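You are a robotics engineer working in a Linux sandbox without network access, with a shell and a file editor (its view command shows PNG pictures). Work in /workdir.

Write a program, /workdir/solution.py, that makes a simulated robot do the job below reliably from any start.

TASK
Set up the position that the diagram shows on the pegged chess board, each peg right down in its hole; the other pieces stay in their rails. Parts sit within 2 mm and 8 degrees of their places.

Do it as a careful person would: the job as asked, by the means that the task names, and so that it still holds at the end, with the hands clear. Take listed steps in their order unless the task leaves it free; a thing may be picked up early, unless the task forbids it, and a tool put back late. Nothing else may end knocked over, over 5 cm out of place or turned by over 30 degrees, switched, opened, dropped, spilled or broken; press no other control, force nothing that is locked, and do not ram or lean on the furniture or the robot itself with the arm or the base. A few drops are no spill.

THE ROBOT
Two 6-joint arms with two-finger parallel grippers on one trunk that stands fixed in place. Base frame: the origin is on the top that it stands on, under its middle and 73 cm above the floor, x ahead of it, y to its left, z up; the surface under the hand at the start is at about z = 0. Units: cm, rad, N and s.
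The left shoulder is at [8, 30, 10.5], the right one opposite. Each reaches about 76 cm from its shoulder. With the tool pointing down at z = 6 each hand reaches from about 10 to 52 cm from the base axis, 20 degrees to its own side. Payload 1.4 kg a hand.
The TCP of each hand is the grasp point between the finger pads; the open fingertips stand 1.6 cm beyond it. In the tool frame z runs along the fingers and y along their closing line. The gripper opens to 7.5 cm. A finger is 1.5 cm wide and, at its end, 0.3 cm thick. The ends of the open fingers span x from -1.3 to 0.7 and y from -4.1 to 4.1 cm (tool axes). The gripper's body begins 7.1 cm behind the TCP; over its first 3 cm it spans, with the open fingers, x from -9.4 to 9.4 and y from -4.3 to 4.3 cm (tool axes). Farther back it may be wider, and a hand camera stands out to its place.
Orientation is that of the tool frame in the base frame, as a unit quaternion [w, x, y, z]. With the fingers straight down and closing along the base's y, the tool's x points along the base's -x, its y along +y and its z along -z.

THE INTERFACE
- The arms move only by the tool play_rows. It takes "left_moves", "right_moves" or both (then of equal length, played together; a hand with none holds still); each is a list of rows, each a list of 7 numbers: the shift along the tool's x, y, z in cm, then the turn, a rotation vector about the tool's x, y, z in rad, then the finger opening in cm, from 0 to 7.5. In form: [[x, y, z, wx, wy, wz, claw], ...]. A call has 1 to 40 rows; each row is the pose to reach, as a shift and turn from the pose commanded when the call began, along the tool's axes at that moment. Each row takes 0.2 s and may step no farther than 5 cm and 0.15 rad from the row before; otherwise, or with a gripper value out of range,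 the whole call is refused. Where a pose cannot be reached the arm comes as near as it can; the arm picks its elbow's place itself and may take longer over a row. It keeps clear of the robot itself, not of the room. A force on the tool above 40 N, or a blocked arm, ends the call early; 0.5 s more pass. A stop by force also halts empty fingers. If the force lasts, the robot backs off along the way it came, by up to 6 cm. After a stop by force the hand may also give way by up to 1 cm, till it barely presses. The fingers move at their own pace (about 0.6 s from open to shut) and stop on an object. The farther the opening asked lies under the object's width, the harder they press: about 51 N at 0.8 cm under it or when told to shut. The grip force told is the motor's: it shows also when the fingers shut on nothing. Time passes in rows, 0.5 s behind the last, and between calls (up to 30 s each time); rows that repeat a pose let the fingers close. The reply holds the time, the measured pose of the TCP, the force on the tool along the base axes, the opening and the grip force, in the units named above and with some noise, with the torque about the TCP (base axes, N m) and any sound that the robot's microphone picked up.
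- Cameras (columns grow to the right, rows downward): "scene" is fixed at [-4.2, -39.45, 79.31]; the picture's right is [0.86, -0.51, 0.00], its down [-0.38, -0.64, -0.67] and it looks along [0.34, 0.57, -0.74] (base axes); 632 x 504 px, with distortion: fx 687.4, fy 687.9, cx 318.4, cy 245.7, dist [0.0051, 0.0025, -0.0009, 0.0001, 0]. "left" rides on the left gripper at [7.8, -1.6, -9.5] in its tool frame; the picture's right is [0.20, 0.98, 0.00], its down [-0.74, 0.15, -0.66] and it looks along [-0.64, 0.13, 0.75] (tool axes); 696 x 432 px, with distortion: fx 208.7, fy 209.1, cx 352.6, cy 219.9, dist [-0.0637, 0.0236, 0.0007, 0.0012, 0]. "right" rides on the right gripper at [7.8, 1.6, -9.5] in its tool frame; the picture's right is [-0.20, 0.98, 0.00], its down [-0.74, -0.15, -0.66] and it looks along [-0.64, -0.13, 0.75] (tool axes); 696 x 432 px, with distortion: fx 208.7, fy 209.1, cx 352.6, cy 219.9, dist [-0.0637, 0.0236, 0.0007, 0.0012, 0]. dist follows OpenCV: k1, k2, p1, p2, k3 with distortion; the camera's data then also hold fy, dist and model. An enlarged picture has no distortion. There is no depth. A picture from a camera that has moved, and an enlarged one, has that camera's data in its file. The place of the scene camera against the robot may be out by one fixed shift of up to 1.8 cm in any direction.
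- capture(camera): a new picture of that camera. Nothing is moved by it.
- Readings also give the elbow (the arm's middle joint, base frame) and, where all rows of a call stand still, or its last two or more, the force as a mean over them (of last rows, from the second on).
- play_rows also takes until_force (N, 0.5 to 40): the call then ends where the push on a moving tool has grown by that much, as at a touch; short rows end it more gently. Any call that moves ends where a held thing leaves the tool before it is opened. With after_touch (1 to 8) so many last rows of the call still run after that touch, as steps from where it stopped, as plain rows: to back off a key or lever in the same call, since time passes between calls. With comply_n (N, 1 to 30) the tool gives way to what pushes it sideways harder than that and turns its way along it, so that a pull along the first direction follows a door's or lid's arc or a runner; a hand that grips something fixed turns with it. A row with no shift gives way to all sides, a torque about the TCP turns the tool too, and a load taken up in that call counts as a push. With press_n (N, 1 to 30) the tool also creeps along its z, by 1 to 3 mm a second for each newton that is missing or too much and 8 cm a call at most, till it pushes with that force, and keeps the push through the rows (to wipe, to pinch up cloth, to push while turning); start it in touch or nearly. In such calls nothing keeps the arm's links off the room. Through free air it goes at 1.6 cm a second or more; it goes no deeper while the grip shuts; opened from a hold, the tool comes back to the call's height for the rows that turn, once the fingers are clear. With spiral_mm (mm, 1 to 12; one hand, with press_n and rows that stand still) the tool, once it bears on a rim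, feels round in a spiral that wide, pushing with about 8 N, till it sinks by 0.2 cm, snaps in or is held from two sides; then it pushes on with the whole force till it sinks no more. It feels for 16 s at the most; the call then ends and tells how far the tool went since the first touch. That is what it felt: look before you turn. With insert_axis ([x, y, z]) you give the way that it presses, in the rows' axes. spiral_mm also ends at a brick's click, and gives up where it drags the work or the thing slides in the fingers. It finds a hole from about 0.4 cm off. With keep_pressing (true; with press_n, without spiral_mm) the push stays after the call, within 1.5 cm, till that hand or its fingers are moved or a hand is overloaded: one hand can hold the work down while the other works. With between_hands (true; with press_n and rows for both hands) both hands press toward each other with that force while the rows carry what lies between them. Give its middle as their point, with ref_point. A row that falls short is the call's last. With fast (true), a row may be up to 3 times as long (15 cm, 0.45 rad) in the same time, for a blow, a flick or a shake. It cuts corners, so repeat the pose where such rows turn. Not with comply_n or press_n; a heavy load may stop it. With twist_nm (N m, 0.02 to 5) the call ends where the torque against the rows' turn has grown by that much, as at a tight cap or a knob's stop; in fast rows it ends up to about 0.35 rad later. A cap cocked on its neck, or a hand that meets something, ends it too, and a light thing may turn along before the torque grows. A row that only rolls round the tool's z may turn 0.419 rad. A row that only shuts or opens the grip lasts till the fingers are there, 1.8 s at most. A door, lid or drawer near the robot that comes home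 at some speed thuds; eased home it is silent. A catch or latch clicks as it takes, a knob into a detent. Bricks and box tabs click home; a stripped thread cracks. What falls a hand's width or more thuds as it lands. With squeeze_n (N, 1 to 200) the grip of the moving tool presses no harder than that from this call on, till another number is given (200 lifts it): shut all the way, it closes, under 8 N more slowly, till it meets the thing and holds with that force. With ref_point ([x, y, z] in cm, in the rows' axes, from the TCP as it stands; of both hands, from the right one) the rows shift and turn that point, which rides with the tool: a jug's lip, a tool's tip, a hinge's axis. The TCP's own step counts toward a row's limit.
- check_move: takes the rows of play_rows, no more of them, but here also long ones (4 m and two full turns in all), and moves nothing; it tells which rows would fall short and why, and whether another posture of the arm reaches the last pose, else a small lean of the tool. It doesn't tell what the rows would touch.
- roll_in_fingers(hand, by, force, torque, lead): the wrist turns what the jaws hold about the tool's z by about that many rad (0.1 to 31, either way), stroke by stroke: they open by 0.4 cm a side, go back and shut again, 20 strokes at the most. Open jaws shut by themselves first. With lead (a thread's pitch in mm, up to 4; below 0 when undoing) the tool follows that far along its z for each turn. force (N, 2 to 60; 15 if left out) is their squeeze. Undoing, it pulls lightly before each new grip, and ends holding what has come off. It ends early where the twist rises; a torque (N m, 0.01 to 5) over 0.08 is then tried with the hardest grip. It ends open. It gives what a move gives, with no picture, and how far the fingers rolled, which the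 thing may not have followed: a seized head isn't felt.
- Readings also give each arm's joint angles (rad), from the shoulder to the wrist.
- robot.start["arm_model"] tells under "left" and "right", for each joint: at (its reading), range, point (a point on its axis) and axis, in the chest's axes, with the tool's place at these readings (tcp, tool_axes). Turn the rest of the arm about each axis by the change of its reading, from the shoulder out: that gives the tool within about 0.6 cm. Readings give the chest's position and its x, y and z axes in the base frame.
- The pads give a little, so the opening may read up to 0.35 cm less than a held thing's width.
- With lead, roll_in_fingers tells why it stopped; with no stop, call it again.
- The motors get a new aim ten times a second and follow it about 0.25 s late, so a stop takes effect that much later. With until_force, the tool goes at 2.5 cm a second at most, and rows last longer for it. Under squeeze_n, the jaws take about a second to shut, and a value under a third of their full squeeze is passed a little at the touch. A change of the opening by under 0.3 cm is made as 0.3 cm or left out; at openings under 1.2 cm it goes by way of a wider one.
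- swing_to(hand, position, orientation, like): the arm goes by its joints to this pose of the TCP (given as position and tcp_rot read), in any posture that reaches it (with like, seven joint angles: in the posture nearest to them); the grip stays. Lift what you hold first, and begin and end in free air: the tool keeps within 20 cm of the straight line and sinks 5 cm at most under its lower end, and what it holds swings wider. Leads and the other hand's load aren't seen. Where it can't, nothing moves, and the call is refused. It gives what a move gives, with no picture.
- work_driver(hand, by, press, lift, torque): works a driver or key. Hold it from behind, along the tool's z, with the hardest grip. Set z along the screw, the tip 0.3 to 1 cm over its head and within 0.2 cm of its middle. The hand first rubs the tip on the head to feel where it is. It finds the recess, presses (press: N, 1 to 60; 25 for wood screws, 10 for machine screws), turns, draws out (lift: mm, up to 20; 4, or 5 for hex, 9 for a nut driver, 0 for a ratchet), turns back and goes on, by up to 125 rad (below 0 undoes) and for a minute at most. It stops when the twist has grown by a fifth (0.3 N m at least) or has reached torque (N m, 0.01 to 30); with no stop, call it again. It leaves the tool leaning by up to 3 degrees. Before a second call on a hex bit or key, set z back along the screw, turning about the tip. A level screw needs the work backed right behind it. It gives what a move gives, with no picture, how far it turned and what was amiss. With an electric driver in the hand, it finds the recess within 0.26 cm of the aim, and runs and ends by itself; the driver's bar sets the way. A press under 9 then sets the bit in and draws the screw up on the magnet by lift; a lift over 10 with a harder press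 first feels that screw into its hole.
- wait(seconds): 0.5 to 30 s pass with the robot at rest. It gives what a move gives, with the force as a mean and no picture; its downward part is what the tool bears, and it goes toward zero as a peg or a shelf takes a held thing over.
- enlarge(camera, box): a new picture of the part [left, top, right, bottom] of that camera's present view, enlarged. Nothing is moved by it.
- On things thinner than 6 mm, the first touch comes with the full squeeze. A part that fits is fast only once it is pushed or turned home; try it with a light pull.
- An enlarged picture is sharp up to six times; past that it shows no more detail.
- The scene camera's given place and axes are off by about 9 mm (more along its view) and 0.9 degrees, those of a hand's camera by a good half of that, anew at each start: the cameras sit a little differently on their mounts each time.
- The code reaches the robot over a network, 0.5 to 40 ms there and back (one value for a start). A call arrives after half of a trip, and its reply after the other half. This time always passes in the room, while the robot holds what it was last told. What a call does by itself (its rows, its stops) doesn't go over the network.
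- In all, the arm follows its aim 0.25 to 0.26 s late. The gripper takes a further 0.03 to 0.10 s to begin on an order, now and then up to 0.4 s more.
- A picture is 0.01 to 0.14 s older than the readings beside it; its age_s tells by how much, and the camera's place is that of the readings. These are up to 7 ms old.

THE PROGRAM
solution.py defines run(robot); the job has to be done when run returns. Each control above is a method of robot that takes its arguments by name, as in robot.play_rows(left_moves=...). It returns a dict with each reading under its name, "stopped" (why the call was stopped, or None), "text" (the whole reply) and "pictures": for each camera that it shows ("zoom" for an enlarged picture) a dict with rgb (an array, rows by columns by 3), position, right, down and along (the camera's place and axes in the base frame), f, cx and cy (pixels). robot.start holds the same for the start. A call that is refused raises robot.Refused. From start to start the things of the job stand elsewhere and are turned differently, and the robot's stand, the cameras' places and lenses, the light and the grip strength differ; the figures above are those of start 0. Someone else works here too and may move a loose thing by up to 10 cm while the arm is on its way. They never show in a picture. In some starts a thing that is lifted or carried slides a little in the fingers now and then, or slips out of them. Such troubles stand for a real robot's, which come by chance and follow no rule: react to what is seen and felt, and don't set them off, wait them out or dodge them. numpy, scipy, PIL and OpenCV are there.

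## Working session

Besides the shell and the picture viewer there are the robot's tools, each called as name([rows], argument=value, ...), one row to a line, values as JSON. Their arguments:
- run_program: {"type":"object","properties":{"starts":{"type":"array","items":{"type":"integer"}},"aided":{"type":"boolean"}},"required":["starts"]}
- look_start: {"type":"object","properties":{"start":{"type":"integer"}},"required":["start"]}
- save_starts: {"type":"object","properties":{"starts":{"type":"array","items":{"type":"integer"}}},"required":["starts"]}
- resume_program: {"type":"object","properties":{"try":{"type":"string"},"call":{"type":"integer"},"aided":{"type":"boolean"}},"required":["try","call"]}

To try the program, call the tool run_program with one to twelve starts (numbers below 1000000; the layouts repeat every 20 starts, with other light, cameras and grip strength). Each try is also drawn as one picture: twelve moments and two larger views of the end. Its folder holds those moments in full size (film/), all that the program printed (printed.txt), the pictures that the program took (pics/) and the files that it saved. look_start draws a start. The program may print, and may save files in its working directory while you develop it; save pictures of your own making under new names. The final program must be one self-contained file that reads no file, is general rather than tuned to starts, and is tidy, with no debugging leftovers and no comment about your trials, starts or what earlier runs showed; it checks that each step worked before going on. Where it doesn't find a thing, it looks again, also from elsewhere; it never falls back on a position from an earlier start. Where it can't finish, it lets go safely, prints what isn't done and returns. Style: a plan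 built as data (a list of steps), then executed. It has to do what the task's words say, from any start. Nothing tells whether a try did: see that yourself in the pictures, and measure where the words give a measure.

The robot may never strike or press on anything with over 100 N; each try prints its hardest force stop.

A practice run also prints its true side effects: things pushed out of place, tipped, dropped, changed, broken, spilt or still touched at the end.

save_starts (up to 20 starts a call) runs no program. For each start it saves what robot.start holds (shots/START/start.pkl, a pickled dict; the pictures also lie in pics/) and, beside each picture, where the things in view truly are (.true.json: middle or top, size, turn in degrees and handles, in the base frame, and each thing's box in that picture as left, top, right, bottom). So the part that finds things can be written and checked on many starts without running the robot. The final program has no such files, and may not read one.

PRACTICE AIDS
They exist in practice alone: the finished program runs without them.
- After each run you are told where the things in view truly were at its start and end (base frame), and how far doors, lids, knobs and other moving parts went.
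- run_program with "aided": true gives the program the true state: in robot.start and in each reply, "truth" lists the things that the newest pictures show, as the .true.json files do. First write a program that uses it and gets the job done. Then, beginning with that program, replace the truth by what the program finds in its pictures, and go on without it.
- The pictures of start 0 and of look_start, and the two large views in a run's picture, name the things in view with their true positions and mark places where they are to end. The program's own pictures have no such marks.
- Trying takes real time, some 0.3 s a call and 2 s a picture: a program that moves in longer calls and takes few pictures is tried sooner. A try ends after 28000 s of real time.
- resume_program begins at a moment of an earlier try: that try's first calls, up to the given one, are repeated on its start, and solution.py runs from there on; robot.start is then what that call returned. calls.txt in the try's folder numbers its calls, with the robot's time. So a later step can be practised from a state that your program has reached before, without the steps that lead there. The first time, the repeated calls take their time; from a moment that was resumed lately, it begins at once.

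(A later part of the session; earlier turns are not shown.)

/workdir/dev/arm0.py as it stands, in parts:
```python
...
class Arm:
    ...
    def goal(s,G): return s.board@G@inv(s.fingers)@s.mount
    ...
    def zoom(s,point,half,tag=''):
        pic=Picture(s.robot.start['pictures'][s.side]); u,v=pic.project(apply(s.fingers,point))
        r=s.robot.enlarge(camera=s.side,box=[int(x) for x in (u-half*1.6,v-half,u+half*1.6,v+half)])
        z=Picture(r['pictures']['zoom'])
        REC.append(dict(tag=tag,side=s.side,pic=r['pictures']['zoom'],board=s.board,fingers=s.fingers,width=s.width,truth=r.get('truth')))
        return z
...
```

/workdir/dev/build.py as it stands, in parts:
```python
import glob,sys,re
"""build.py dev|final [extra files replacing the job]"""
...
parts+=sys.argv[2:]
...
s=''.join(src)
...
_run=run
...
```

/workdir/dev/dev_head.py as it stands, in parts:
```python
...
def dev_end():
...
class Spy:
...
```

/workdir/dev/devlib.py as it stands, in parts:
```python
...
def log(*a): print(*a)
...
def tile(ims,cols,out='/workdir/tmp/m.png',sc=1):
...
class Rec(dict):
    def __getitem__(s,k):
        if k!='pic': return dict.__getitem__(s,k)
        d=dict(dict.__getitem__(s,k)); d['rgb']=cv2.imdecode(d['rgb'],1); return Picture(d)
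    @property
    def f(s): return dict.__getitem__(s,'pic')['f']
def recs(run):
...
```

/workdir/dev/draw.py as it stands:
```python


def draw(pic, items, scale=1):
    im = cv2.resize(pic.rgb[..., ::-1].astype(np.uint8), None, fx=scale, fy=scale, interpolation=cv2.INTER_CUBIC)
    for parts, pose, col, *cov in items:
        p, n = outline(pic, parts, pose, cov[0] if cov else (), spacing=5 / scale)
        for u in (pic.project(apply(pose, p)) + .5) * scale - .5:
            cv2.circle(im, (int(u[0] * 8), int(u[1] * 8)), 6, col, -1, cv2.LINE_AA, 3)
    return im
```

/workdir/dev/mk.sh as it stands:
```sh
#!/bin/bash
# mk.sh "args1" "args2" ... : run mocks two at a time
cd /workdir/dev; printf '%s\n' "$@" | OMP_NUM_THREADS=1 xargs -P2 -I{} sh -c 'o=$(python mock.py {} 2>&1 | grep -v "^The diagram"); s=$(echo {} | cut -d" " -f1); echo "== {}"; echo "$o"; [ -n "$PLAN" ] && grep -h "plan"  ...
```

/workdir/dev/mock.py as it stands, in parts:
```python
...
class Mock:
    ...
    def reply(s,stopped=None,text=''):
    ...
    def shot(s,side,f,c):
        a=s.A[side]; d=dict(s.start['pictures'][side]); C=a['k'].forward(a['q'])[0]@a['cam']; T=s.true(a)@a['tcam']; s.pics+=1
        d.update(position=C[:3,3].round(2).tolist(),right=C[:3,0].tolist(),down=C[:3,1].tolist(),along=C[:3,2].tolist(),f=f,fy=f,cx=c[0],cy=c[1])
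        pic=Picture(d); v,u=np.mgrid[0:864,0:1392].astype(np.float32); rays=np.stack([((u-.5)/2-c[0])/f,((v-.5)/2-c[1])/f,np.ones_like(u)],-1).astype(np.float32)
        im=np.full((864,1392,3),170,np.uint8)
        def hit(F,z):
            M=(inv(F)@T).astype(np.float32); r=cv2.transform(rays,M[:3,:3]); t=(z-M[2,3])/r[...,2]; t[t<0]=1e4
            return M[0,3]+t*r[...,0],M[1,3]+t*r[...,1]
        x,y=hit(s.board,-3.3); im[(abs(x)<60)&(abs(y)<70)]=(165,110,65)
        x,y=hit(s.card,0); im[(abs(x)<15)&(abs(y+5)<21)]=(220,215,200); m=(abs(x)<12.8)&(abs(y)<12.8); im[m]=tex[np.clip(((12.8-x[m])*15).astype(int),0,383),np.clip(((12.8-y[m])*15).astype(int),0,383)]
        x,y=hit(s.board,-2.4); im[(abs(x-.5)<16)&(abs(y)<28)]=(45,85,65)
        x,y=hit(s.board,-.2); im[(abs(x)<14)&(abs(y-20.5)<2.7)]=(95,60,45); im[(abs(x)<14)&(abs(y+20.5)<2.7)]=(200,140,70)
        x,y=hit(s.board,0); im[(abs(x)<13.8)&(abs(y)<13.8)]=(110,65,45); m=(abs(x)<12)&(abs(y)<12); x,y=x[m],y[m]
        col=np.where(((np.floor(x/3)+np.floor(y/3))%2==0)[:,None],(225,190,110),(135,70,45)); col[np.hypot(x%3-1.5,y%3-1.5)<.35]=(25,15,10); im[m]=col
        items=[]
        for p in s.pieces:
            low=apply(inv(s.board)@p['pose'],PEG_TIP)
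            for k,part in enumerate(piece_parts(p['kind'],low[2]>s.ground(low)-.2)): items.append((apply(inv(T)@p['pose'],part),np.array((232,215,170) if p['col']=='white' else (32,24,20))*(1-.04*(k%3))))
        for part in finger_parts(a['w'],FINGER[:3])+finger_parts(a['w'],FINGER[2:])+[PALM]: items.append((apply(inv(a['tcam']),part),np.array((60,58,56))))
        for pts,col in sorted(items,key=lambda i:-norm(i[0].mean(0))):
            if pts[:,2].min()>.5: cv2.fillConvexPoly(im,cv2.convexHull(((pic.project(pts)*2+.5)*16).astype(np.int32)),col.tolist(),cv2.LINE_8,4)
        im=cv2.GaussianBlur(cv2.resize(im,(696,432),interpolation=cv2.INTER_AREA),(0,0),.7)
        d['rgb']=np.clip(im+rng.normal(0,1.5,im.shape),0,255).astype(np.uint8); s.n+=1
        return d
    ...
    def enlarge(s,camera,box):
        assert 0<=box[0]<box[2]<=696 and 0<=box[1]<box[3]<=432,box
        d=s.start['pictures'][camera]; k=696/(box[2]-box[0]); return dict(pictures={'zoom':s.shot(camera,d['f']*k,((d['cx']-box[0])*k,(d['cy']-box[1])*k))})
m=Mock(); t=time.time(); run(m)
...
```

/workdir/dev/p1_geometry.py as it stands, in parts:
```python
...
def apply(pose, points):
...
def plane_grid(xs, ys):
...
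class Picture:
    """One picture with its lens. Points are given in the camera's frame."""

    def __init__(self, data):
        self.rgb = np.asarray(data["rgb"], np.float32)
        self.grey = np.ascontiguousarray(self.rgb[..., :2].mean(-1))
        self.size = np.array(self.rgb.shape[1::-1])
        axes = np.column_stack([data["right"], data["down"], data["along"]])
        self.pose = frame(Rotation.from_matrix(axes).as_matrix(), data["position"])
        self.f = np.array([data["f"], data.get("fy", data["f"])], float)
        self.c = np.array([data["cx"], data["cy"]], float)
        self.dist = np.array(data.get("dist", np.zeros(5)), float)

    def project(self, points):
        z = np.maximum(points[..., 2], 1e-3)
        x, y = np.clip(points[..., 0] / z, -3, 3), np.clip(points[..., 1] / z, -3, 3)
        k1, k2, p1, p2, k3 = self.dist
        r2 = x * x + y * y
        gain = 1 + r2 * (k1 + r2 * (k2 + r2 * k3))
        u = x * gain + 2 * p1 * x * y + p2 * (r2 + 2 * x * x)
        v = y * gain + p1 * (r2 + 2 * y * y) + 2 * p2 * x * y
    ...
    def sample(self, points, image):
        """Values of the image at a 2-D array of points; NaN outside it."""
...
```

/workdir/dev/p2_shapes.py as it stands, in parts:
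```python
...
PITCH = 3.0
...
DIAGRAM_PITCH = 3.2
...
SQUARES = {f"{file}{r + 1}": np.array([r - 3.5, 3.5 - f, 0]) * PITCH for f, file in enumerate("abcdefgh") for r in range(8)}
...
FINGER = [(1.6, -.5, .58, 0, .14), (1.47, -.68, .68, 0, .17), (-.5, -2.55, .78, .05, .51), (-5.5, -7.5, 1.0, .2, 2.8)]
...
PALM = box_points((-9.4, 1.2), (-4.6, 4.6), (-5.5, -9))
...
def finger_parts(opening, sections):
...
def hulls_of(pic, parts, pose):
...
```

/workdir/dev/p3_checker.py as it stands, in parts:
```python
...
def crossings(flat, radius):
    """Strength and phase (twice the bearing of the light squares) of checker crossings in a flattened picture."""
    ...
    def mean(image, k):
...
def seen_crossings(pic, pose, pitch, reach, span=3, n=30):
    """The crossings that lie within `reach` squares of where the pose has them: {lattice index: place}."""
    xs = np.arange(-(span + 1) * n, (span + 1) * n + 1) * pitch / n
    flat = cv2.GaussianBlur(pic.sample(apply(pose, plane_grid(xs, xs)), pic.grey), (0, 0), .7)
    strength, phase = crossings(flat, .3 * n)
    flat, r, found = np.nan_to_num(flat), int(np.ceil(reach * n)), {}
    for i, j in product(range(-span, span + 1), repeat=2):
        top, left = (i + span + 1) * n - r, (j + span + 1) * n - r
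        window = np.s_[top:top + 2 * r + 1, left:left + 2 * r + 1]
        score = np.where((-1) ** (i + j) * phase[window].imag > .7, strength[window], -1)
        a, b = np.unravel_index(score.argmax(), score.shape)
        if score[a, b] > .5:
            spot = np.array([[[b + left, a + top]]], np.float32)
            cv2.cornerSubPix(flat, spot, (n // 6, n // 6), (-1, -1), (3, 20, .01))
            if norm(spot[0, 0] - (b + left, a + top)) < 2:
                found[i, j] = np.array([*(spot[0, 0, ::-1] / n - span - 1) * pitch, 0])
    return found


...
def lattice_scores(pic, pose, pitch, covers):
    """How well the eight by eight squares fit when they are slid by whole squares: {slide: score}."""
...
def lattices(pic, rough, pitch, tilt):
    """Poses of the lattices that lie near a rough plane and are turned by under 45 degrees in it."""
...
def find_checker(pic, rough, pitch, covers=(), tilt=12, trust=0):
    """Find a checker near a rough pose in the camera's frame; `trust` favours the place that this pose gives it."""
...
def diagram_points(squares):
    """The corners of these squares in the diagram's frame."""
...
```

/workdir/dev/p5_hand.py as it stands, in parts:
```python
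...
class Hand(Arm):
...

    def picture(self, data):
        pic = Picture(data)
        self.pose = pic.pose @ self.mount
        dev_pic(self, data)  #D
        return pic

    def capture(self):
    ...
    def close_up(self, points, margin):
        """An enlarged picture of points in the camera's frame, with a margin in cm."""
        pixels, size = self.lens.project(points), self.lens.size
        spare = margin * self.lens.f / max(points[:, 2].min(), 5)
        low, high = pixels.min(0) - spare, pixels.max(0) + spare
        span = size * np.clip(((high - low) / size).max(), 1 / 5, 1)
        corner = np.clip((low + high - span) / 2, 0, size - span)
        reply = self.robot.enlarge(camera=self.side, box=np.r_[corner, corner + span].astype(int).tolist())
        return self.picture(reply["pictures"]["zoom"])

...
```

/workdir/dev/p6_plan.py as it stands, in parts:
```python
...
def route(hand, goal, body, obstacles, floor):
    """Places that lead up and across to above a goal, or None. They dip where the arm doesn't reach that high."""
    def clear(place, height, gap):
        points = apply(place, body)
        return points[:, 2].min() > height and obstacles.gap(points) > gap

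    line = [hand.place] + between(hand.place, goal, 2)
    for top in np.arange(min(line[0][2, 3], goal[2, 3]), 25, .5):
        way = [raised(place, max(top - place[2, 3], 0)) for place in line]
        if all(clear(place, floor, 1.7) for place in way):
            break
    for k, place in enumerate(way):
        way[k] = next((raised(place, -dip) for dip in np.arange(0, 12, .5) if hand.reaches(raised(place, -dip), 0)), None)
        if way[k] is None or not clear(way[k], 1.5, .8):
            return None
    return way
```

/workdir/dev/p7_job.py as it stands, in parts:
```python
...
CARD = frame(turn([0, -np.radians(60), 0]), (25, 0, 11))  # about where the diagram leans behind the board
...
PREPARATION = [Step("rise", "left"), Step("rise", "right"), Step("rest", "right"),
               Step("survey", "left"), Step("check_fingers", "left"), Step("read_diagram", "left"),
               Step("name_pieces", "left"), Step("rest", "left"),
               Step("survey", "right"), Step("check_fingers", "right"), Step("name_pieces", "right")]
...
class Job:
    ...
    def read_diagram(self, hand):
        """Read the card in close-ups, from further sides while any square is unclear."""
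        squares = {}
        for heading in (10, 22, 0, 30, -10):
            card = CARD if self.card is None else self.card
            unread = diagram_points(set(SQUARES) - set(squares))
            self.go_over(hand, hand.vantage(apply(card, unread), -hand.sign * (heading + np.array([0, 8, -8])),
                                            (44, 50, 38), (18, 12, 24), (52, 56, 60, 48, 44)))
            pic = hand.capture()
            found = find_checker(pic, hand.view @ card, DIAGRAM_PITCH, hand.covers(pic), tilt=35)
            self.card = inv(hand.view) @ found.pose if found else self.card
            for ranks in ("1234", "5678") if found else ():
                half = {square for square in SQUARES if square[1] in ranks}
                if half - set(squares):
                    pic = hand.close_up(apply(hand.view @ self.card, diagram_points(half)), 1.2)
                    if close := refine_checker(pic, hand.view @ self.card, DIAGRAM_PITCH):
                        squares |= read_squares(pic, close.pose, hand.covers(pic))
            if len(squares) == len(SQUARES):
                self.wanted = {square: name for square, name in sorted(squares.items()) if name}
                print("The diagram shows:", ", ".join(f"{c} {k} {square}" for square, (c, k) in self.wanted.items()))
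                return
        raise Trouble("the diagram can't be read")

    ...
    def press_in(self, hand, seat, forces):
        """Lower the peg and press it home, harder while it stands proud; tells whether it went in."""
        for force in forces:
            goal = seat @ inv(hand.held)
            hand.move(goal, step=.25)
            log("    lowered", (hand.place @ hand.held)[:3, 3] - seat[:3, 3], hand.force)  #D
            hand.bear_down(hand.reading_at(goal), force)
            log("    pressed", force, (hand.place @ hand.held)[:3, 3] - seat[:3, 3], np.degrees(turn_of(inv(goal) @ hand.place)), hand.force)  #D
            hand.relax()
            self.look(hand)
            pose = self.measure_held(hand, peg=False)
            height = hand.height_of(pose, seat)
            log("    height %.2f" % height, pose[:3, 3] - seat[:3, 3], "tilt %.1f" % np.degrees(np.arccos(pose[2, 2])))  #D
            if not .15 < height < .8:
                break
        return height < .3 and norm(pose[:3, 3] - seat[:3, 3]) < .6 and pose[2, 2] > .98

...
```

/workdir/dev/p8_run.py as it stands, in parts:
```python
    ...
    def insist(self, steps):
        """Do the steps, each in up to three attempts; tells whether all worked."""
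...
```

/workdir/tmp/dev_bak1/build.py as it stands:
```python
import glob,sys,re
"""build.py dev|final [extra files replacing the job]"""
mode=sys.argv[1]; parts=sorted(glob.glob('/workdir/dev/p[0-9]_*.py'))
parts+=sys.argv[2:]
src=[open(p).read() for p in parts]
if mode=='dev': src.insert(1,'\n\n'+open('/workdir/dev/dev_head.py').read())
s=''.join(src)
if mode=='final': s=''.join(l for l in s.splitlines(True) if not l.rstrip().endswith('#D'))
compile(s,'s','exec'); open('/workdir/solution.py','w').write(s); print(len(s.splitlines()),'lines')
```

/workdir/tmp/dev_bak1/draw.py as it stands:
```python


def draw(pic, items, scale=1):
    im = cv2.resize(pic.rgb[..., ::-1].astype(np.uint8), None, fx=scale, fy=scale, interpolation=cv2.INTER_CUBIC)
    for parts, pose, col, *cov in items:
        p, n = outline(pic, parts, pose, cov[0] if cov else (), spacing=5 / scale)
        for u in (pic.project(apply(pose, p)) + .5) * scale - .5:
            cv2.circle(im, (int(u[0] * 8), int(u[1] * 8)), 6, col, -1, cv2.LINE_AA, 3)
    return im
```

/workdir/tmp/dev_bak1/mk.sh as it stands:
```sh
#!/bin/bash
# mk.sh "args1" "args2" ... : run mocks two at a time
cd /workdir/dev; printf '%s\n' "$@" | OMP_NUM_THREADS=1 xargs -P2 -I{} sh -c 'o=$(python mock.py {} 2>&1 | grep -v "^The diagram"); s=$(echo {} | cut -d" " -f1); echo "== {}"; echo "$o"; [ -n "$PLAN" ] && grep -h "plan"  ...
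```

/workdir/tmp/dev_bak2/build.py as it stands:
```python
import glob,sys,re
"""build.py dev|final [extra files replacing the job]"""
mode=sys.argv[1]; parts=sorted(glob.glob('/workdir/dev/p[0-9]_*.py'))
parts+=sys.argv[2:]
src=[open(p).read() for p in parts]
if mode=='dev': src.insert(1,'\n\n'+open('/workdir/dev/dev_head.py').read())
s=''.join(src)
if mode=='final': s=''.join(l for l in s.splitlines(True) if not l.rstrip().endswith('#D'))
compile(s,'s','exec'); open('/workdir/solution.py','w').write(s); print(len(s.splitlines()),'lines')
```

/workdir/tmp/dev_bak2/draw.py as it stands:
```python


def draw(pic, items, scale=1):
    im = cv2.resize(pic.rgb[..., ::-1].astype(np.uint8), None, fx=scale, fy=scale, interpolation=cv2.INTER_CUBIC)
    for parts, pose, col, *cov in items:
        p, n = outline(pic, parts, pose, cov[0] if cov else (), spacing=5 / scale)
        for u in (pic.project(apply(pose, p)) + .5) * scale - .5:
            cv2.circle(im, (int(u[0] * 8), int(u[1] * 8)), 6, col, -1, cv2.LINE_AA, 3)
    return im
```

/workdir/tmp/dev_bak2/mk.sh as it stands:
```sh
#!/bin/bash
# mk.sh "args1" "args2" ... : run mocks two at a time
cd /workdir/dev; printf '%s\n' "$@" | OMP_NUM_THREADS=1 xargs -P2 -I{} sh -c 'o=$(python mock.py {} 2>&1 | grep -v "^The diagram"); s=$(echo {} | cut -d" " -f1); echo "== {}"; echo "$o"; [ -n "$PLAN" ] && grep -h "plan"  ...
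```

```bash
cd /workdir/runs && head -40 020_start72/log.txt | cut -c1-200; for s in 60 64 68; do echo == $s; grep -h "TROUBLE\|MISSED\|SLID\|doubtful\|!!\|plan\|released" 020_start$s/log.txt | cut -c1-150; done
```

```text
    0 STEP rise left
    2 STEP rise right
    4 STEP rest right
    7 STEP survey left
   10     crossings 33
   10     look left tip [-5.84 27.03 14.49] jump [-1.18 10.29  0.49] [-2.02  0.59 -1.29] F [-0.1  0.3 -2.2] w 7.5
   10 STEP check_fingers left
   14   fingers left [ 0.68 -0.17  0.24] [-0.22 -0.06  0.2 ] support 0.83
   14     look left tip [-0.87  3.31 10.71] jump [-0.52  0.15 -0.51] [-0.19  0.22  0.08] F [-3.7  7.2 -3.9] w 7.5
   16   fingers left [-0.    0.   -0.01] [ 0.04  0.01 -0.01] support 0.85
   16     look left tip [-0.14  2.92 10.44] jump [-0.    0.    0.01] [ 0.03 -0.02  0.01] F [ 4.  -5.1  2.4] w 7.5
   16     crossings 35
   16     look left tip [-0.52  2.73 10.13] jump [-0.4  -0.18 -0.33] [-0.2   0.68  0.1 ] F [ 4.  -5.1  2.4] w 7.5
   16 STEP read_diagram left
Traceback (most recent call last):
  File "solution.py", line 1444, in run
    try: _run(robot)
         ~~~~^^^^^^^
  File "solution.py", line 1424, in run
    if job.insist(PREPARATION):
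       ~~~~~~~~~~^^^^^^^^^^^^^
  File "solution.py", line 1418, in insist
    return all(any(self.execute([step]) for _ in range(3)) for step in steps)
  File "solution.py", line 1418, in <genexpr>
    return all(any(self.execute([step]) for _ in range(3)) for step in steps)
               ~~~^^^^^^^^^^^^^^^^^^^^^^^^^^^^^^^^^^^^^^^^
  File "solution.py", line 1418, in <genexpr>
    return all(any(self.execute([step]) for _ in range(3)) for step in steps)
                   ~~~~~~~~~~~~^^^^^^^^
  File "solution.py", line 1404, in execute
    getattr(self, action)(hand, *[move] if move else [])
    ~~~~~~~~~~~~~~~~~~~~~^^^^^^^^^^^^^^^^^^^^^^^^^^^^^^^
  File "solution.py", line 1151, in read_diagram
    self.go_over(hand, hand.vantage(apply(card, unread), -hand.sign * (heading + np.array([0, 8, -8])),
    ~~~~~~~~~~~~^^^^^^^^^^^^^^^^^^^^^^^^^^^^^^^^^^^^^^^^^^^^^^^^^^^^^^^^^^^^^^^^^^^^^^^^^^^^^^^^^^^^^^^
  File "solution.py", line 1107, in go_over
    if way := route(hand, stop, body, obstacles, floor):
              ~~~~~^^^^^^^^^^^^^^^^^^^^^^^^^^^^^^^^^^^^
== 60
   41 plan the black king left c7 cost 1.6 lean 28 [-15. -15.]
   41 plan the black bishop right e6 cost 2.3 lean 22 [15. 30.]
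   41 plan the black pawn right g6 cost 0.8 lean 22 [45. 45.]
   41 plan the white king left g2 cost 0.5 lean 22 [-30. -30.]
   41 plan the white knight left f4 cost 1.4 lean 22 [-30. -30.]
   41 plan the white rook left d1 cost 1.5 lean 22 [30. 30.]
   41 plan the white pawn left b3 cost 0.8 lean 22 [0. 0.]
   90     MISSED [ 0.06 -0.01 -0.  ]
  104     MISSED [ 0.13 -0.03 -0.  ]
  117   released the black king height 0.02
  161   released the black bishop height 0.02
  200   released the black pawn height 0.03
  244   released the white king height 0.04
  276   released the white knight height 0.02
  310   released the white rook height 0.03
  336   released the white pawn height 0.05
  340   doubtful []
== 64
   45 plan the black king right c7 cost 0.6 lean 22 [15. 15.]
   45 plan the black bishop right e6 cost 1.1 lean 22 [-15. -15.]
   45 plan the black pawn right g6 cost 0.9 lean 22 [45. 45.]
   45 plan the white king left g2 cost 0.3 lean 22 [-45. -45.]
   45 plan the white knight left f4 cost 1.1 lean 22 [-30. -30.]
   45 plan the white rook left d1 cost 1.3 lean 22 [-120. -120.]
   45 plan the white pawn left b3 cost 0.8 lean 22 [-15. -15.]
   85   released the black king height 0.03
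  116   released the black bishop height 0.04
  148   released the black pawn height 0.05
  188   released the white king height 0.06
  223   released the white knight height 0.04
  252   released the white rook height 0.04
  289   released the white pawn height 0.06
  293   doubtful []
== 68
   43 plan the black king right c7 cost 1.8 lean 35 [30. 30.]
   43 plan the black bishop right e6 cost 1.0 lean 22 [15. 15.]
   43 plan the black pawn right g6 cost 1.1 lean 22 [45. 45.]
   43 plan the white king left g2 cost 0.3 lean 22 [-30. -30.]
   43 plan the white knight left f4 cost 1.1 lean 22 [-30. -30.]
   43 plan the white rook left d1 cost 1.0 lean 22 [15. 15.]
   43 plan the white pawn left b3 cost 0.6 lean 22 [0. 0.]
  100   released the black king height 0.03
  140   released the black bishop height 0.03
  176   released the black pawn height 0.03
  220   released the white king height 0.01
  259   released the white knight height 0.01
  295   released the white rook height 0.04
  330   released the white pawn height 0.04
  334   doubtful ['the black king']
  338   doubtful []
```

```bash
cd /workdir/runs && for s in 60 64 68; do echo == $s; grep -h "\]\] \[\[" 020_start$s/log.txt | sed 's/^[^]]*\]\]//' | cut -c1-170; sed -n '/STEP inspect/,$p' 020_start$s/log.txt | grep "measure\|crossings" | cut -c1-140; done
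```

```text
== 60
 [[0.55 0.72 0.6  0.84 0.81 0.92]] [[1. 1. 1. 1. 1. 1.]] [[0.26 0.4  0.28 0.36 0.43 0.26]]
 [[0.08 0.06 0.1  0.11 0.12 0.14]] [[1. 1. 1. 1. 1. 1.]] [[0.31 0.26 0.27 0.22 0.45 0.39]]
  340     crossings 36
  340     measure the white rook support 0.66 E 2.2 at [-10.46   1.52   0.04] off [0.04 0.02 0.04] [ 0.05 -0.23 -0.02]
  340     measure the white pawn support 0.84 E 7.0 at [-4.45  7.56  0.09] off [0.05 0.06 0.09] [-0.06 -0.2   0.19]
  340     measure the white king support 0.80 E 10.0 at [-7.46 -7.48  0.06] off [0.04 0.02 0.06] [ 0.16 -0.11 -0.58]
  340     measure the white knight support 0.83 E 6.0 at [-1.45 -4.46  0.04] off [0.05 0.04 0.04] [ 0.    0.29 -1.31]
  340     measure the black bishop support 0.86 E 8.6 at [ 4.54 -1.47  0.07] off [0.04 0.03 0.07] [-0.28 -0.36  0.03]
  340     measure the black king support 0.80 E 9.1 at [7.55 4.58 0.03] off [0.05 0.08 0.03] [0.35 0.6  0.14]
  340     measure the black pawn support 0.86 E 7.0 at [ 4.54 -7.48  0.06] off [0.04 0.02 0.06] [-0.39 -0.1   0.02]
== 64
 [[0.56 0.73 0.59 0.8  0.75 0.74]] [[1. 1. 1. 1. 1. 1.]] [[0.2  0.36 0.33 0.3  0.42 0.32]]
 [[0.08 0.07 0.1  0.13 0.13 0.14]] [[1. 1. 1. 1. 1. 1.]] [[0.38 0.1  0.31 0.17 0.46 0.35]]
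 [[0.1  0.1  0.12 0.13 0.14 0.15]] [[2. 2. 2. 2. 2. 2.]] [[0.35 0.17 0.26 0.21 0.46 0.34]]
  293     crossings 38
  293     measure the white rook support 0.72 E 5.5 at [-10.44   1.51   0.07] off [0.06 0.01 0.07] [0.52 0.08 0.16]
  293     measure the white pawn support 0.75 E 6.0 at [-4.4   7.55  0.11] off [0.1  0.05 0.11] [-0.64 -0.35 -0.02]
  293     measure the white king support 0.83 E 10.8 at [-7.4  -7.45  0.13] off [0.1  0.05 0.13] [ 0.17 -0.02 -0.15]
  293     measure the white knight support 0.81 E 5.8 at [-1.4  -4.44  0.12] off [0.1  0.06 0.12] [ 0.04  0.5  -1.36]
  293     measure the black bishop support 0.83 E 8.0 at [ 4.6  -1.43  0.13] off [0.1  0.07 0.13] [0.08 0.03 0.01]
  293     measure the black king support 0.80 E 9.0 at [7.61 4.57 0.1 ] off [0.11 0.07 0.1 ] [0.62 0.48 0.1 ]
  293     measure the black pawn support 0.82 E 6.7 at [ 4.6  -7.45  0.13] off [0.1  0.05 0.13] [0.06 0.18 0.12]
== 68
 [[0.49 0.64 0.51 0.7  0.63 0.69]] [[1. 1. 1. 1. 1. 1.]] [[0.26 0.39 0.38 0.32 0.44 0.34]]
 [[0.08 0.08 0.09 0.1  0.09 0.09]] [[1. 1. 1. 1. 1. 1.]] [[0.32 0.28 0.27 0.19 0.44 0.37]]
  334     crossings 32
  334     measure the white rook support 0.70 E 5.0 at [-10.41   1.57   0.09] off [0.09 0.07 0.09] [ 0.21 -0.24 -0.18]
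  334     measure the white pawn support 0.77 E 5.8 at [-4.4   7.58  0.1 ] off [0.1  0.08 0.1 ] [-0.16 -0.62 -0.04]
  334     measure the white king support 0.78 E 9.2 at [-7.39 -7.41  0.1 ] off [0.11 0.09 0.1 ] [-0.05 -0.25  0.21]
  334     measure the white knight support 0.77 E 5.2 at [-1.39 -4.44  0.1 ] off [0.11 0.06 0.1 ] [ 0.17  0.18 -0.85]
  334     measure the black bishop support 0.88 E 6.1 at [ 4.6  -1.43  0.13] off [0.1  0.07 0.13] [ 0.    0.02 -0.12]
  334     measure the black king support 0.78 E 8.6 at [7.6  4.57 0.14] off [0.1  0.07 0.14] [ 0.23  0.44 -0.24]
  334     measure the black pawn support 0.87 E 6.9 at [ 4.6  -7.42  0.12] off [0.1  0.08 0.12] [ 0.07 -0.29  0.11]
  338     crossings 38
  338     measure the black king support 0.76 E 8.4 at [7.56 4.6  0.12] off [0.06 0.1  0.12] [ 0.45  0.55 -0.01]
```

```bash
cd /workdir/runs && sed -n '/STEP pick left the black king/,/released the black king/p' 020_start60/log.txt | grep -v "crossings\|settle" | cut -c1-190
```

```text
   58 STEP pick left the black king c7
   65     look left tip [ -2.9  -22.57   8.17] jump [-0.78 -0.6  -0.3 ] [ 1.67 -0.76  0.45] F [-2.5  6.8 -3.3] w 3.54
   65     measure the black king support 0.81 E 9.5 at [ -2.25 -21.8   -0.23] off [ 0.05  0.1  -0.03] [0.05 0.05 0.01]
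   68     look left tip [ -2.12 -22.     2.17] jump [-0.05 -0.04  0.04] [ 0.05 -0.14  0.08] F [ 0.6 -2.4  1.9] w 3.54
   68     measure the black king support 0.82 E 8.9 at [ -2.37 -21.85  -0.13] off [-0.07  0.05  0.07] [-0.04  0.07 -0.01]
   72     held 0.84 7.6 [-0.02 -0.01  0.02] [-0.1   0.91 -0.27] slid 0.86 7.8 [-0.01  0.    0.16] [-0.44  1.89 -0.47] w 1.73
   72 STEP carry left the black king c7
   78     look left tip [7.83 5.14 7.49] jump [0.2  0.56 0.35] [-1.61  0.41 -0.13] F [ 4.6 -2.2  1.3] w 1.73
   78     held 0.84 7.8 [-0.    0.    0.01] [0.04 0.32 0.02] slid 0.85 8.0 [-0.03  0.01  0.13] [ 0.12  2.12 -0.03] w 1.73
   78 STEP insert left the black king c7
   80     look left tip [7.59 4.62 3.99] jump [ 0.1   0.19 -0.01] [-0.06  0.07 -0.25] F [ 3.1 -1.5  2.3] w 1.73
   80     held 0.85 7.9 [0.   0.   0.03] [-0.15  0.16  0.02] slid 0.86 8.1 [-0.    0.01  0.16] [-0.12  1.22 -0.03] w 1.73
   80     peg miss [-0.13  0.18  0.51]
   84     look left tip [7.73 4.46 3.45] jump [-0.02  0.    0.03] [ 0.07 -0.09 -0.  ] F [ 3.1 -0.5 -0.1] w 1.73
   84     held 0.86 8.0 [-0.   -0.   -0.03] [-0.01 -0.14  0.02] slid 0.84 8.0 [-0.02  0.01  0.17] [-0.04  1.93 -0.1 ] w 1.73
   84     peg miss [ 0.01  0.   -0.03]
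   87     lowered [ 0.15 -0.04  0.8 ] [-0.5  0.1  7. ]
   89     pressed 3 [ 0.16 -0.01  0.76] [-0.   -0.45  0.22] [-0.6  0.5 12.2]
   90     look left tip [7.83 4.32 3.14] jump [-0.06 -0.07  0.03] [0.2  0.05 0.08] F [-0.8  1.4  1.6] w 1.73
   90     held 0.84 7.6 [-0. -0. -0.] [-0.1   0.57 -0.  ] slid 0.85 7.6 [-0.02  0.01  0.11] [-0.06  2.19 -0.09] w 1.73
   90     height 0.93 [ 0.1  -0.1   0.86] tilt 0.2
   90     MISSED [ 0.06 -0.01 -0.  ]
   94     look left tip [7.8  4.37 3.99] jump [-0.03 -0.02 -0.05] [-0.02 -0.14 -0.02] F [ 2.9 -1.  -0.7] w 1.73
   94     held 0.85 8.1 [-0.    0.01  0.08] [-0.02  0.55 -0.11] slid 0.87 8.3 [-0.01  0.01  0.2 ] [-0.1   1.81 -0.17] w 1.73
   94     peg miss [ 0.01 -0.04  0.48]
   98     look left tip [7.73 4.43 3.51] jump [0.03 0.01 0.04] [ 0.1   0.07 -0.09] F [ 0.7 -0.9  0.1] w 1.73
   98     held 0.85 8.0 [-0.   -0.   -0.01] [-0.04  0.04 -0.01] slid 0.85 8.0 [-0.01 -0.   -0.02] [-0.09  0.01 -0.01] w 1.73
   98     peg miss [-0.01  0.02  0.  ]
  101     lowered [ 0.09 -0.06  0.78] [-1.  -0.9  9. ]
  102     pressed 3 [ 0.09 -0.05  0.71] [ 0.07 -0.42  0.09] [-1.1  0.5  8.6]
  104     look left tip [7.82 4.38 3.1 ] jump [-0.01  0.03  0.  ] [-0.02 -0.04  0.1 ] F [ 1.2 -1.   0. ] w 1.73
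  104     held 0.83 7.4 [-0.01 -0.   -0.04] [-0.03  0.4   0.04] slid 0.85 7.7 [-0.01  0.    0.01] [ 0.01  0.83 -0.01] w 1.73
  104     height 0.83 [ 0.03 -0.03  0.81] tilt 0.2
  104     MISSED [ 0.13 -0.03 -0.  ]
  107     look left tip [7.8  4.41 4.09] jump [ 0.    0.04 -0.05] [-0.12 -0.01 -0.05] F [ 0.3  0.8 -2.1] w 1.73
  107     held 0.85 7.9 [0.   0.   0.05] [ 0.    0.29 -0.07] slid 0.87 8.2 [0.   0.01 0.1 ] [-0.12  0.74 -0.14] w 1.73
  107     peg miss [-0.06  0.02  0.58]
  109     look left tip [7.87 4.38 3.63] jump [-0.   -0.01  0.06] [ 0.07 -0.07 -0.04] F [2.3 0.1 0.8] w 1.73
  109     held 0.86 8.0 [-0.   -0.    0.02] [-0.18  0.24  0.05] slid 0.86 8.1 [ 0.   -0.    0.06] [-0.36  0.47 -0.04] w 1.73
  109     peg miss [ 0.09 -0.04  0.12]
  112     lowered [-0.   -0.01  0.74] [0.1 0.1 9. ]
  114     pressed 3 [-0.07  0.08 -0.1 ] [-0.24  0.07 -0.08] [0.  0.7 4.2]
  115     look left tip [7.75 4.46 2.32] jump [-0.02 -0.03  0.06] [-0.03  0.15 -0.01] F [1.1 0.7 0.6] w 1.73
  115     held 0.84 7.4 [-0.04 -0.   -0.06] [-0.1   1.54 -0.23] slid 0.85 7.5 [-0.04 -0.   -0.05] [-0.24  1.7  -0.27] w 1.73
  115     height -0.08 [-0.19  0.09  0.04] tilt 1.4
  115 STEP release left the black king c7
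  117     look left tip [7.75 4.46 2.32] jump [-0.01 -0.03 -0.  ] [-0.01 -0.01  0.06] F [ 1.6 -0.5  0.5] w 3.44
  117     measure the black king support 0.84 E 9.0 at [7.51 4.56 0.02] off [0.01 0.06 0.02] [0.39 1.17 0.36]
  117   released the black king height 0.02
```

```bash
cd /workdir/dev && cat > t40.py <<'EOF'
exec(open('devlib.py').read())
for run in ('020_start60','020_start64','020_start68','018_start41','018_start43','018_start50'):
    R=recs(run); out={}
    for k,r in enumerate(R):
        if r.f>400 and R[k-1].f<400 and abs(R[k-1]['t']-r['t'])<.5 and k%2:
            pic=r['pic']; f=seen_crossings(pic,r['view'],PITCH,.08)
            if len(f)>=2:
                a=pic.project(apply(r['view'],list(f.values()))); b=pic.project(apply(r['view'],[(i*PITCH,j*PITCH,0) for i,j in f]))
                out.setdefault(r['side'],[]).append(np.r_[np.median(a-b,0)*208/pic.f[0],pic.f[0]/208])
    for s,v in out.items(): print(run,s,len(v),np.median(v,0),np.std(v,0))
EOF
python t40.py
```

```text
020_start60 right 7 [0.26 0.52 4.96] [0.05 0.07 0.89]
020_start60 left 11 [0.52 0.48 4.19] [0.11 0.05 0.49]
020_start64 right 6 [0.19 0.52 4.25] [0.13 0.09 0.7 ]
020_start64 left 12 [0.68 0.49 4.83] [0.23 0.16 0.16]
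020_start68 right 12 [0.39 0.52 3.12] [0.18 0.43 0.89]
020_start68 left 10 [0.59 0.45 4.17] [0.22 0.08 0.49]
018_start41 right 6 [0.45 0.42 3.32] [0.06 0.15 0.57]
018_start41 left 10 [0.54 0.51 4.7 ] [0.17 0.12 0.26]
018_start43 right 14 [0.53 0.55 3.3 ] [0.27 0.57 0.95]
018_start43 left 10 [0.52 0.45 3.77] [0.11 0.05 0.46]
018_start50 left 12 [0.48 0.54 3.35] [0.14 0.12 0.52]
018_start50 right 6 [0.29 0.51 4.95] [0.04 0.11 0.98]
```

```bash
cd /workdir/runs && ls 020_start72/pics | tail -5; cat 020_start72/calls.txt | cut -c1-160 | tail -6; cd /workdir/dev && cat > t41.py <<'EOF'
exec(open('devlib.py').read())
R=recs('020_start72'); print([(round(r['t']),round(r.f)) for r in R])
r=R[-1]; pic=r['pic']; print(inv(r['view'])@r['fingers'])
cov=hulls_of(pic,finger_parts(7.5,FINGER[:3])+finger_parts(7.5,FINGER[2:])+[PALM],r['fingers'])
rough=r['view']@CARD
for pose in lattices(pic,rough,DIAGRAM_PITCH,35):
    sc=lattice_scores(pic,pose,DIAGRAM_PITCH,cov); print((inv(r['view'])@pose)[:3,2:].T,sorted(sc.values())[::-1][:3])
im=pic.rgb[...,::-1].astype(np.uint8).copy()
for u in pic.project(apply(rough,diagram_points(['a1','a8','h1','h8']))): cv2.circle(im,(int(u[0]),int(u[1])),1,(255,0,255),-1)
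tile([im[::-1,::-1]],1,'/tmp/m.png',2)
EOF
python t41.py
```

```text
013_zoom.png
014_left.json
014_left.png
018_left.json
018_left.png
11 15.6 s enlarge
12 15.8 s capture
13 16.2 s check_move
14 19.6 s play_rows
15 19.6 s capture
16 19.7 s check_move
[(10, 209), (14, 640), (16, 618), (16, 209), (20, 209)]
[[-0.48  0.32  0.82 -8.5 ]
 [ 0.16  0.95 -0.27 12.44]
 [-0.87 -0.   -0.5  27.95]
 [ 0.    0.    0.    1.  ]]
[[-0.87  0.    0.49]
 [26.81  5.99 13.72]] [np.float64(3.099999999999999), np.float64(3.099999999999999), np.float64(3.0999999999999988)]
```

View /tmp/m.png

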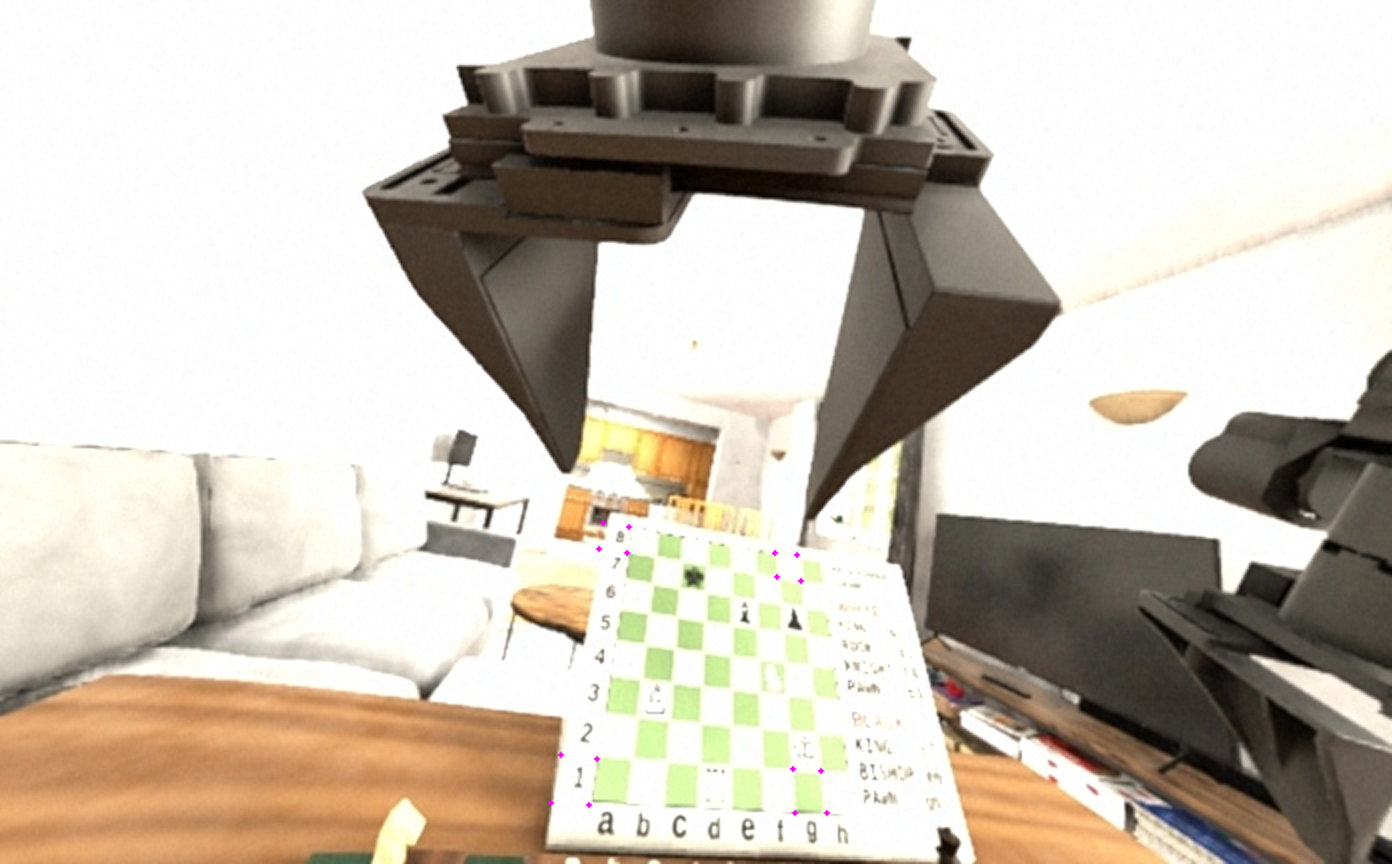

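```bash
cd /workdir/dev && cat > t42.py <<'EOF'
exec(open('devlib.py').read())
import re
def card_cases(run):
    L=open(f'/workdir/runs/{run}/log.txt').read().split('\n'); k=[i for i,l in enumerate(L) if 'STEP read_diagram' in l]
    if not k: return []
    t0=int(L[k[0]].split()[0]); nx=[l for l in L[k[0]+1:] if 'STEP' in l]; t1=int(nx[0].split()[0]) if nx else 99
    return [r for r in recs(run) if t0+1<r['t']<t1+.6]
RUNS=sorted(os.path.basename(d) for d in glob.glob('/workdir/runs/0[12]*') if os.path.basename(d)[:3] in ('013','018','020','021','022') and os.path.exists(d+'/rec.pkl'))
def cov_of(pic,r): return hulls_of(pic,finger_parts(7.5,FINGER[:3])+finger_parts(7.5,FINGER[2:])+[PALM],r['fingers'])
if __name__=='__main__':
  for run in RUNS:
    C=card_cases(run); r=C[0]; out=[]
    for name,f in (('rg',lambda a:a[...,:2].mean(-1)),('min',lambda a:a.min(-1)),('rb',lambda a:a[...,::2].mean(-1))):
        pic=r['pic']; pic.grey=np.ascontiguousarray(f(pic.rgb)); found=find_checker(pic,r['view']@CARD,DIAGRAM_PITCH,cov_of(pic,r),tilt=35)
        out.append(f'{name} {found and len(found.points)}')
        if found and name=='min':
            P=apply(found.pose,np.array([SQUARES[s] for s in ('a4','b4')])*DIAGRAM_PITCH/PITCH); col=pic.sample(P[None],pic.rgb)[0].astype(int)
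    print(run,len(C),*out,col.ravel())
EOF
python t42.py
```

```text
013_start20 3 rg 43 min 49 rb 49 [217 219 207 138 169 111]
013_start21 3 rg 43 min 49 rb 49 [219 205 186 138 153  93]
013_start22 3 rg 44 min 49 rb 48 [225 225 212 154 179 122]
013_start24 3 rg 49 min 48 rb 48 [229 213 184 117 138  83]
013_start28 3 rg 45 min 49 rb 48 [239 239 224 149 182 115]
013_start32 3 rg 43 min 48 rb 47 [254 253 248 187 216 143]
018_start41 3 rg 45 min 47 rb 47 [238 232 217 148 175 111]
018_start43 3 rg 44 min 49 rb 49 [212 219 214 136 168 113]
018_start44 3 rg 43 min 48 rb 48 [215 213 203 136 160 104]
018_start45 3 rg 43 min 47 rb 46 [239 231 214 161 179 118]
018_start46 3 rg 45 min 47 rb 46 [234 232 221 151 178 118]
018_start47 3 rg 47 min 44 rb 44 [233 224 211 156 174 114]
018_start48 3 rg 43 min 47 rb 47 [255 249 235 171 192 123]
018_start49 3 rg 43 min 43 rb 42 [241 231 213 163 182 119]
018_start50 3 rg 40 min 45 rb 44 [218 221 212 144 175 120]
018_start52 3 rg 46 min 47 rb 45 [230 225 214 144 171 115]
018_start53 3 rg 44 min 49 rb 49 [234 225 215 161 178 118]
018_start55 3 rg 46 min 46 rb 48 [223 231 222 140 179 123]
020_start60 3 rg 43 min 49 rb 49 [236 230 217 151 177 117]
020_start64 3 rg 46 min 47 rb 45 [195 189 178 121 140  89]
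020_start68 3 rg 46 min 49 rb 48 [231 218 202 128 155  99]
020_start72 1 rg None min 22 rb 21 [253 254 254 195 230 145]
```

```bash
cd /workdir/dev && cat > t43.py <<'EOF'
exec(open('t42.py').read().split("if __name__")[0])
r=card_cases('020_start72')[0]; pic=r['pic']; pic.grey=np.ascontiguousarray(pic.rgb[...,2])
found=find_checker(pic,r['view']@CARD,DIAGRAM_PITCH,cov_of(pic,r),tilt=35); print(len(found.points),inv(r['view'])@found.pose)
n=30;span=3;pitch=DIAGRAM_PITCH
xs = np.arange(-(span + 1) * n, (span + 1) * n + 1) * pitch / n
flat = cv2.GaussianBlur(pic.sample(apply(found.pose, plane_grid(xs, xs)), pic.grey), (0, 0), .7)
for rad in (.3,.4):
    st,ph=crossings(flat,rad*n); print(maximum_filter(st,5)[n:-n:n,n:-n:n][::-1,::-1])
print(len(seen_crossings(pic,found.pose,pitch,.1)))
for pose in lattices(pic,r['view']@CARD,DIAGRAM_PITCH,35):
    sc=lattice_scores(pic,pose,DIAGRAM_PITCH,cov_of(pic,r)); print((inv(r['view'])@pose)[:3,2:].T,sorted(sc.values())[::-1][:3])
tile([np.nan_to_num(flat)[::-1,::-1,None].repeat(3,-1).astype(np.uint8)],1,'/tmp/m.png',2)
EOF
python t43.py
```

```text
23 [[ 0.49  0.02 -0.87 25.32]
 [-0.01  1.    0.02 -3.62]
 [ 0.87  0.    0.49 10.82]
 [ 0.    0.    0.    1.  ]]
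[[0.73 0.73 0.73 0.7  0.61 0.63 0.64]
 [0.74 0.73 0.76 0.7  0.61 0.69 0.55]
 [0.75 0.77 0.73 0.69 0.66 0.57 0.54]
 [0.75 0.79 0.83 0.75 0.67 0.69 0.6 ]
 [0.84 0.82 0.76 0.72 0.71 0.64 0.64]
 [0.75 0.74 0.77 0.71 0.74 0.72 0.71]
 [0.72 0.73 0.69 0.69 0.75 0.71 0.66]]
[[0.8  0.79 0.77 0.76 0.7  0.71 0.71]
 [0.81 0.83 0.76 0.78 0.7  0.75 0.66]
 [0.83 0.85 0.8  0.77 0.75 0.4  0.3 ]
 [0.82 0.84 0.87 0.81 0.64 0.79 0.7 ]
 [0.85 0.82 0.82 0.8  0.68 0.49 0.72]
 [0.8  0.75 0.82 0.78 0.8  0.78 0.76]
 [0.79 0.8  0.74 0.74 0.79 0.78 0.73]]
23
[[-0.87 -0.01  0.5 ]
 [26.7  -6.78 13.58]] [np.float64(34.150000000000006), np.float64(24.7), np.float64(24.45)]
[[ -0.92  -0.35   0.18]
 [  6.79 -16.78  18.65]] [np.float64(6.15), np.float64(5.9), np.float64(5.6000000000000005)]
```

View /tmp/m.png

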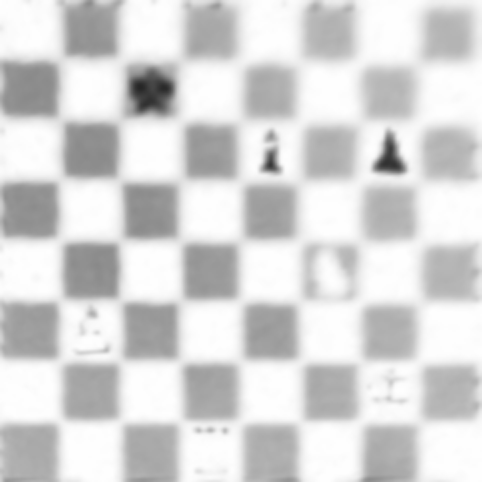

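```bash
cd /workdir/dev && python - <<'EOF'
def sub(f,a,b,n=1):
    s=open(f).read(); assert s.count(a)==n,(f,a,s.count(a))
    open(f,'w').write(s.replace(a,b))
sub('p3_checker.py','''        if score[a, b] > .5:
            spot = np.array([[[b + left, a + top]]], np.float32)
            cv2.cornerSubPix(flat, spot, (n // 6, n // 6), (-1, -1), (3, 20, .01))
            if norm(spot[0, 0] - (b + left, a + top)) < 2:
                found[i, j] = np.array([*(spot[0, 0, ::-1] / n - span - 1) * pitch, 0])
''','''        for size in (n // 6, n // 3) if score[a, b] > .5 else ():  # the wider window bridges corners parted by glare
            spot = np.array([[[b + left, a + top]]], np.float32)
            cv2.cornerSubPix(flat, spot, (size, size), (-1, -1), (3, 20, .01))
            if norm(spot[0, 0] - (b + left, a + top)) < 2:
                found[i, j] = np.array([*(spot[0, 0, ::-1] / n - span - 1) * pitch, 0])
                break
''')
sub('p1_geometry.py','''        self.c = np.array([data["cx"], data["cy"]], float)
        self.dist = np.array(data.get("dist", np.zeros(5)), float)
''','''        self.dist = np.array(data.get("dist", np.zeros(5)), float)
        # A whole picture counts its middle from the corner of the first pixel, an enlarged one from its centre.
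        self.c = np.array([data["cx"], data["cy"]]) - (0 if enlarged else .5)

    def in_blue(self):
        """Take the blue for the grey: pale green and white differ most in it, even under glare."""
        self.grey = np.ascontiguousarray(self.rgb[..., 2])
        return self
''')
sub('p1_geometry.py','def __init__(self, data):','def __init__(self, data, enlarged=False):')
sub('p5_hand.py','''    def picture(self, data):
        pic = Picture(data)
''','''    def picture(self, data, enlarged=False):
        pic = Picture(data, enlarged)
''')
sub('p5_hand.py','self.picture(reply["pictures"]["zoom"])','self.picture(reply["pictures"]["zoom"], enlarged=True)')
sub('p7_job.py','''            pic = hand.capture()
            found = find_checker(pic, hand.view @ card''','''            pic = hand.capture().in_blue()
            found = find_checker(pic, hand.view @ card''')
sub('p7_job.py','diagram_points(half)), 1.2)','diagram_points(half)), 1.2).in_blue()')
sub('p6_plan.py','for top in np.arange(min(line[0][2, 3], goal[2, 3]), 25, .5):','for top in min(line[0][2, 3], goal[2, 3]) + np.arange(0, 20, .5):')
sub('p7_job.py','if not .15 < height < .8:','if not .15 < height < 1.1:')
sub('devlib.py',"d['rgb']=cv2.imdecode(d['rgb'],1); return Picture(d)","d['rgb']=cv2.imdecode(d['rgb'],1); return Picture(d,d['f']>230)")
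sub('mock.py',"pic=Picture(d); v,u=","pic=Picture(d,f>230); c=pic.c; v,u=")
sub('mock.py',"((d['cx']-box[0])*k,(d['cy']-box[1])*k)","((d['cx']-box[0])*k-.5,(d['cy']-box[1])*k-.5)")
EOF
python t43.py | tail -6; python - <<'EOF'
import json,glob
for f in sorted(glob.glob('/workdir/runs/020_start60/pics/*zoom.json'))[:2]: print(open(f).read()[:600])
print(open(sorted(glob.glob('/workdir/runs/020_start60/pics/*left.json'))[1]).read()[:600])
EOF
```

```text
 [0.83 0.82 0.81 0.83 0.67 0.48 0.78]
 [0.78 0.74 0.83 0.79 0.77 0.76 0.71]
 [0.8  0.79 0.78 0.75 0.77 0.78 0.74]]
41
[[-0.87 -0.01  0.5 ]
 [25.16 -3.43 10.92]] [np.float64(46.3), np.float64(30.1), np.float64(30.1)]
{"position": [20.77, 18.72, 21.59], "right": [0.4346, 0.894, -0.1098], "down": [0.4641, -0.1178, 0.8779], "along": [0.7719, -0.4325, -0.466], "f": 639.9, "cx": 353.8, "cy": 210.8, "age_s": 0.039}
{"position": [19.97, 16.46, 20.0], "right": [0.1943, 0.9739, -0.1173], "down": [0.4086, 0.0283, 0.9123], "along": [0.8919, -0.2251, -0.3923], "f": 599.7, "cx": 389.9, "cy": 199.2, "age_s": 0.034}
{"position": [20.88, 22.47, 25.01], "right": [0.4832, 0.8726, -0.0708], "down": [0.4684, -0.1893, 0.863], "along": [0.7397, -0.4502, -0.5002], "f": 208.7, "cx": 352.6, "cy": 219.9, "fy": 209.1, "dist": [-0.0637, 0.0236, 0.0007, 0.0012, 0], "model": "radial", "age_s": 0.044}
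```

```bash
cd /workdir/dev && cat > prep.py <<'EOF'


def run(robot):
    robot = Spy(robot)
    job = Job(robot)
    ok = job.insist(PREPARATION)
    names = " ".join(p.colour[0] + p.kind for p in job.pieces)
    print("prep", ok, "pieces", "OK" if names == "wrook wqueen wpawn wking wbishop wknight bbishop brook bking bknight bpawn bqueen" else names)
    dev_end()
EOF
python build.py dev prep.py && ./mk.sh "12" "3"
```

```text
1462 lines
== 3
prep True pieces OK
END 3 t 37 calls 35 pics 17 real 9
== 12
prep True pieces OK
END 12 t 38 calls 35 pics 17 real 9
```

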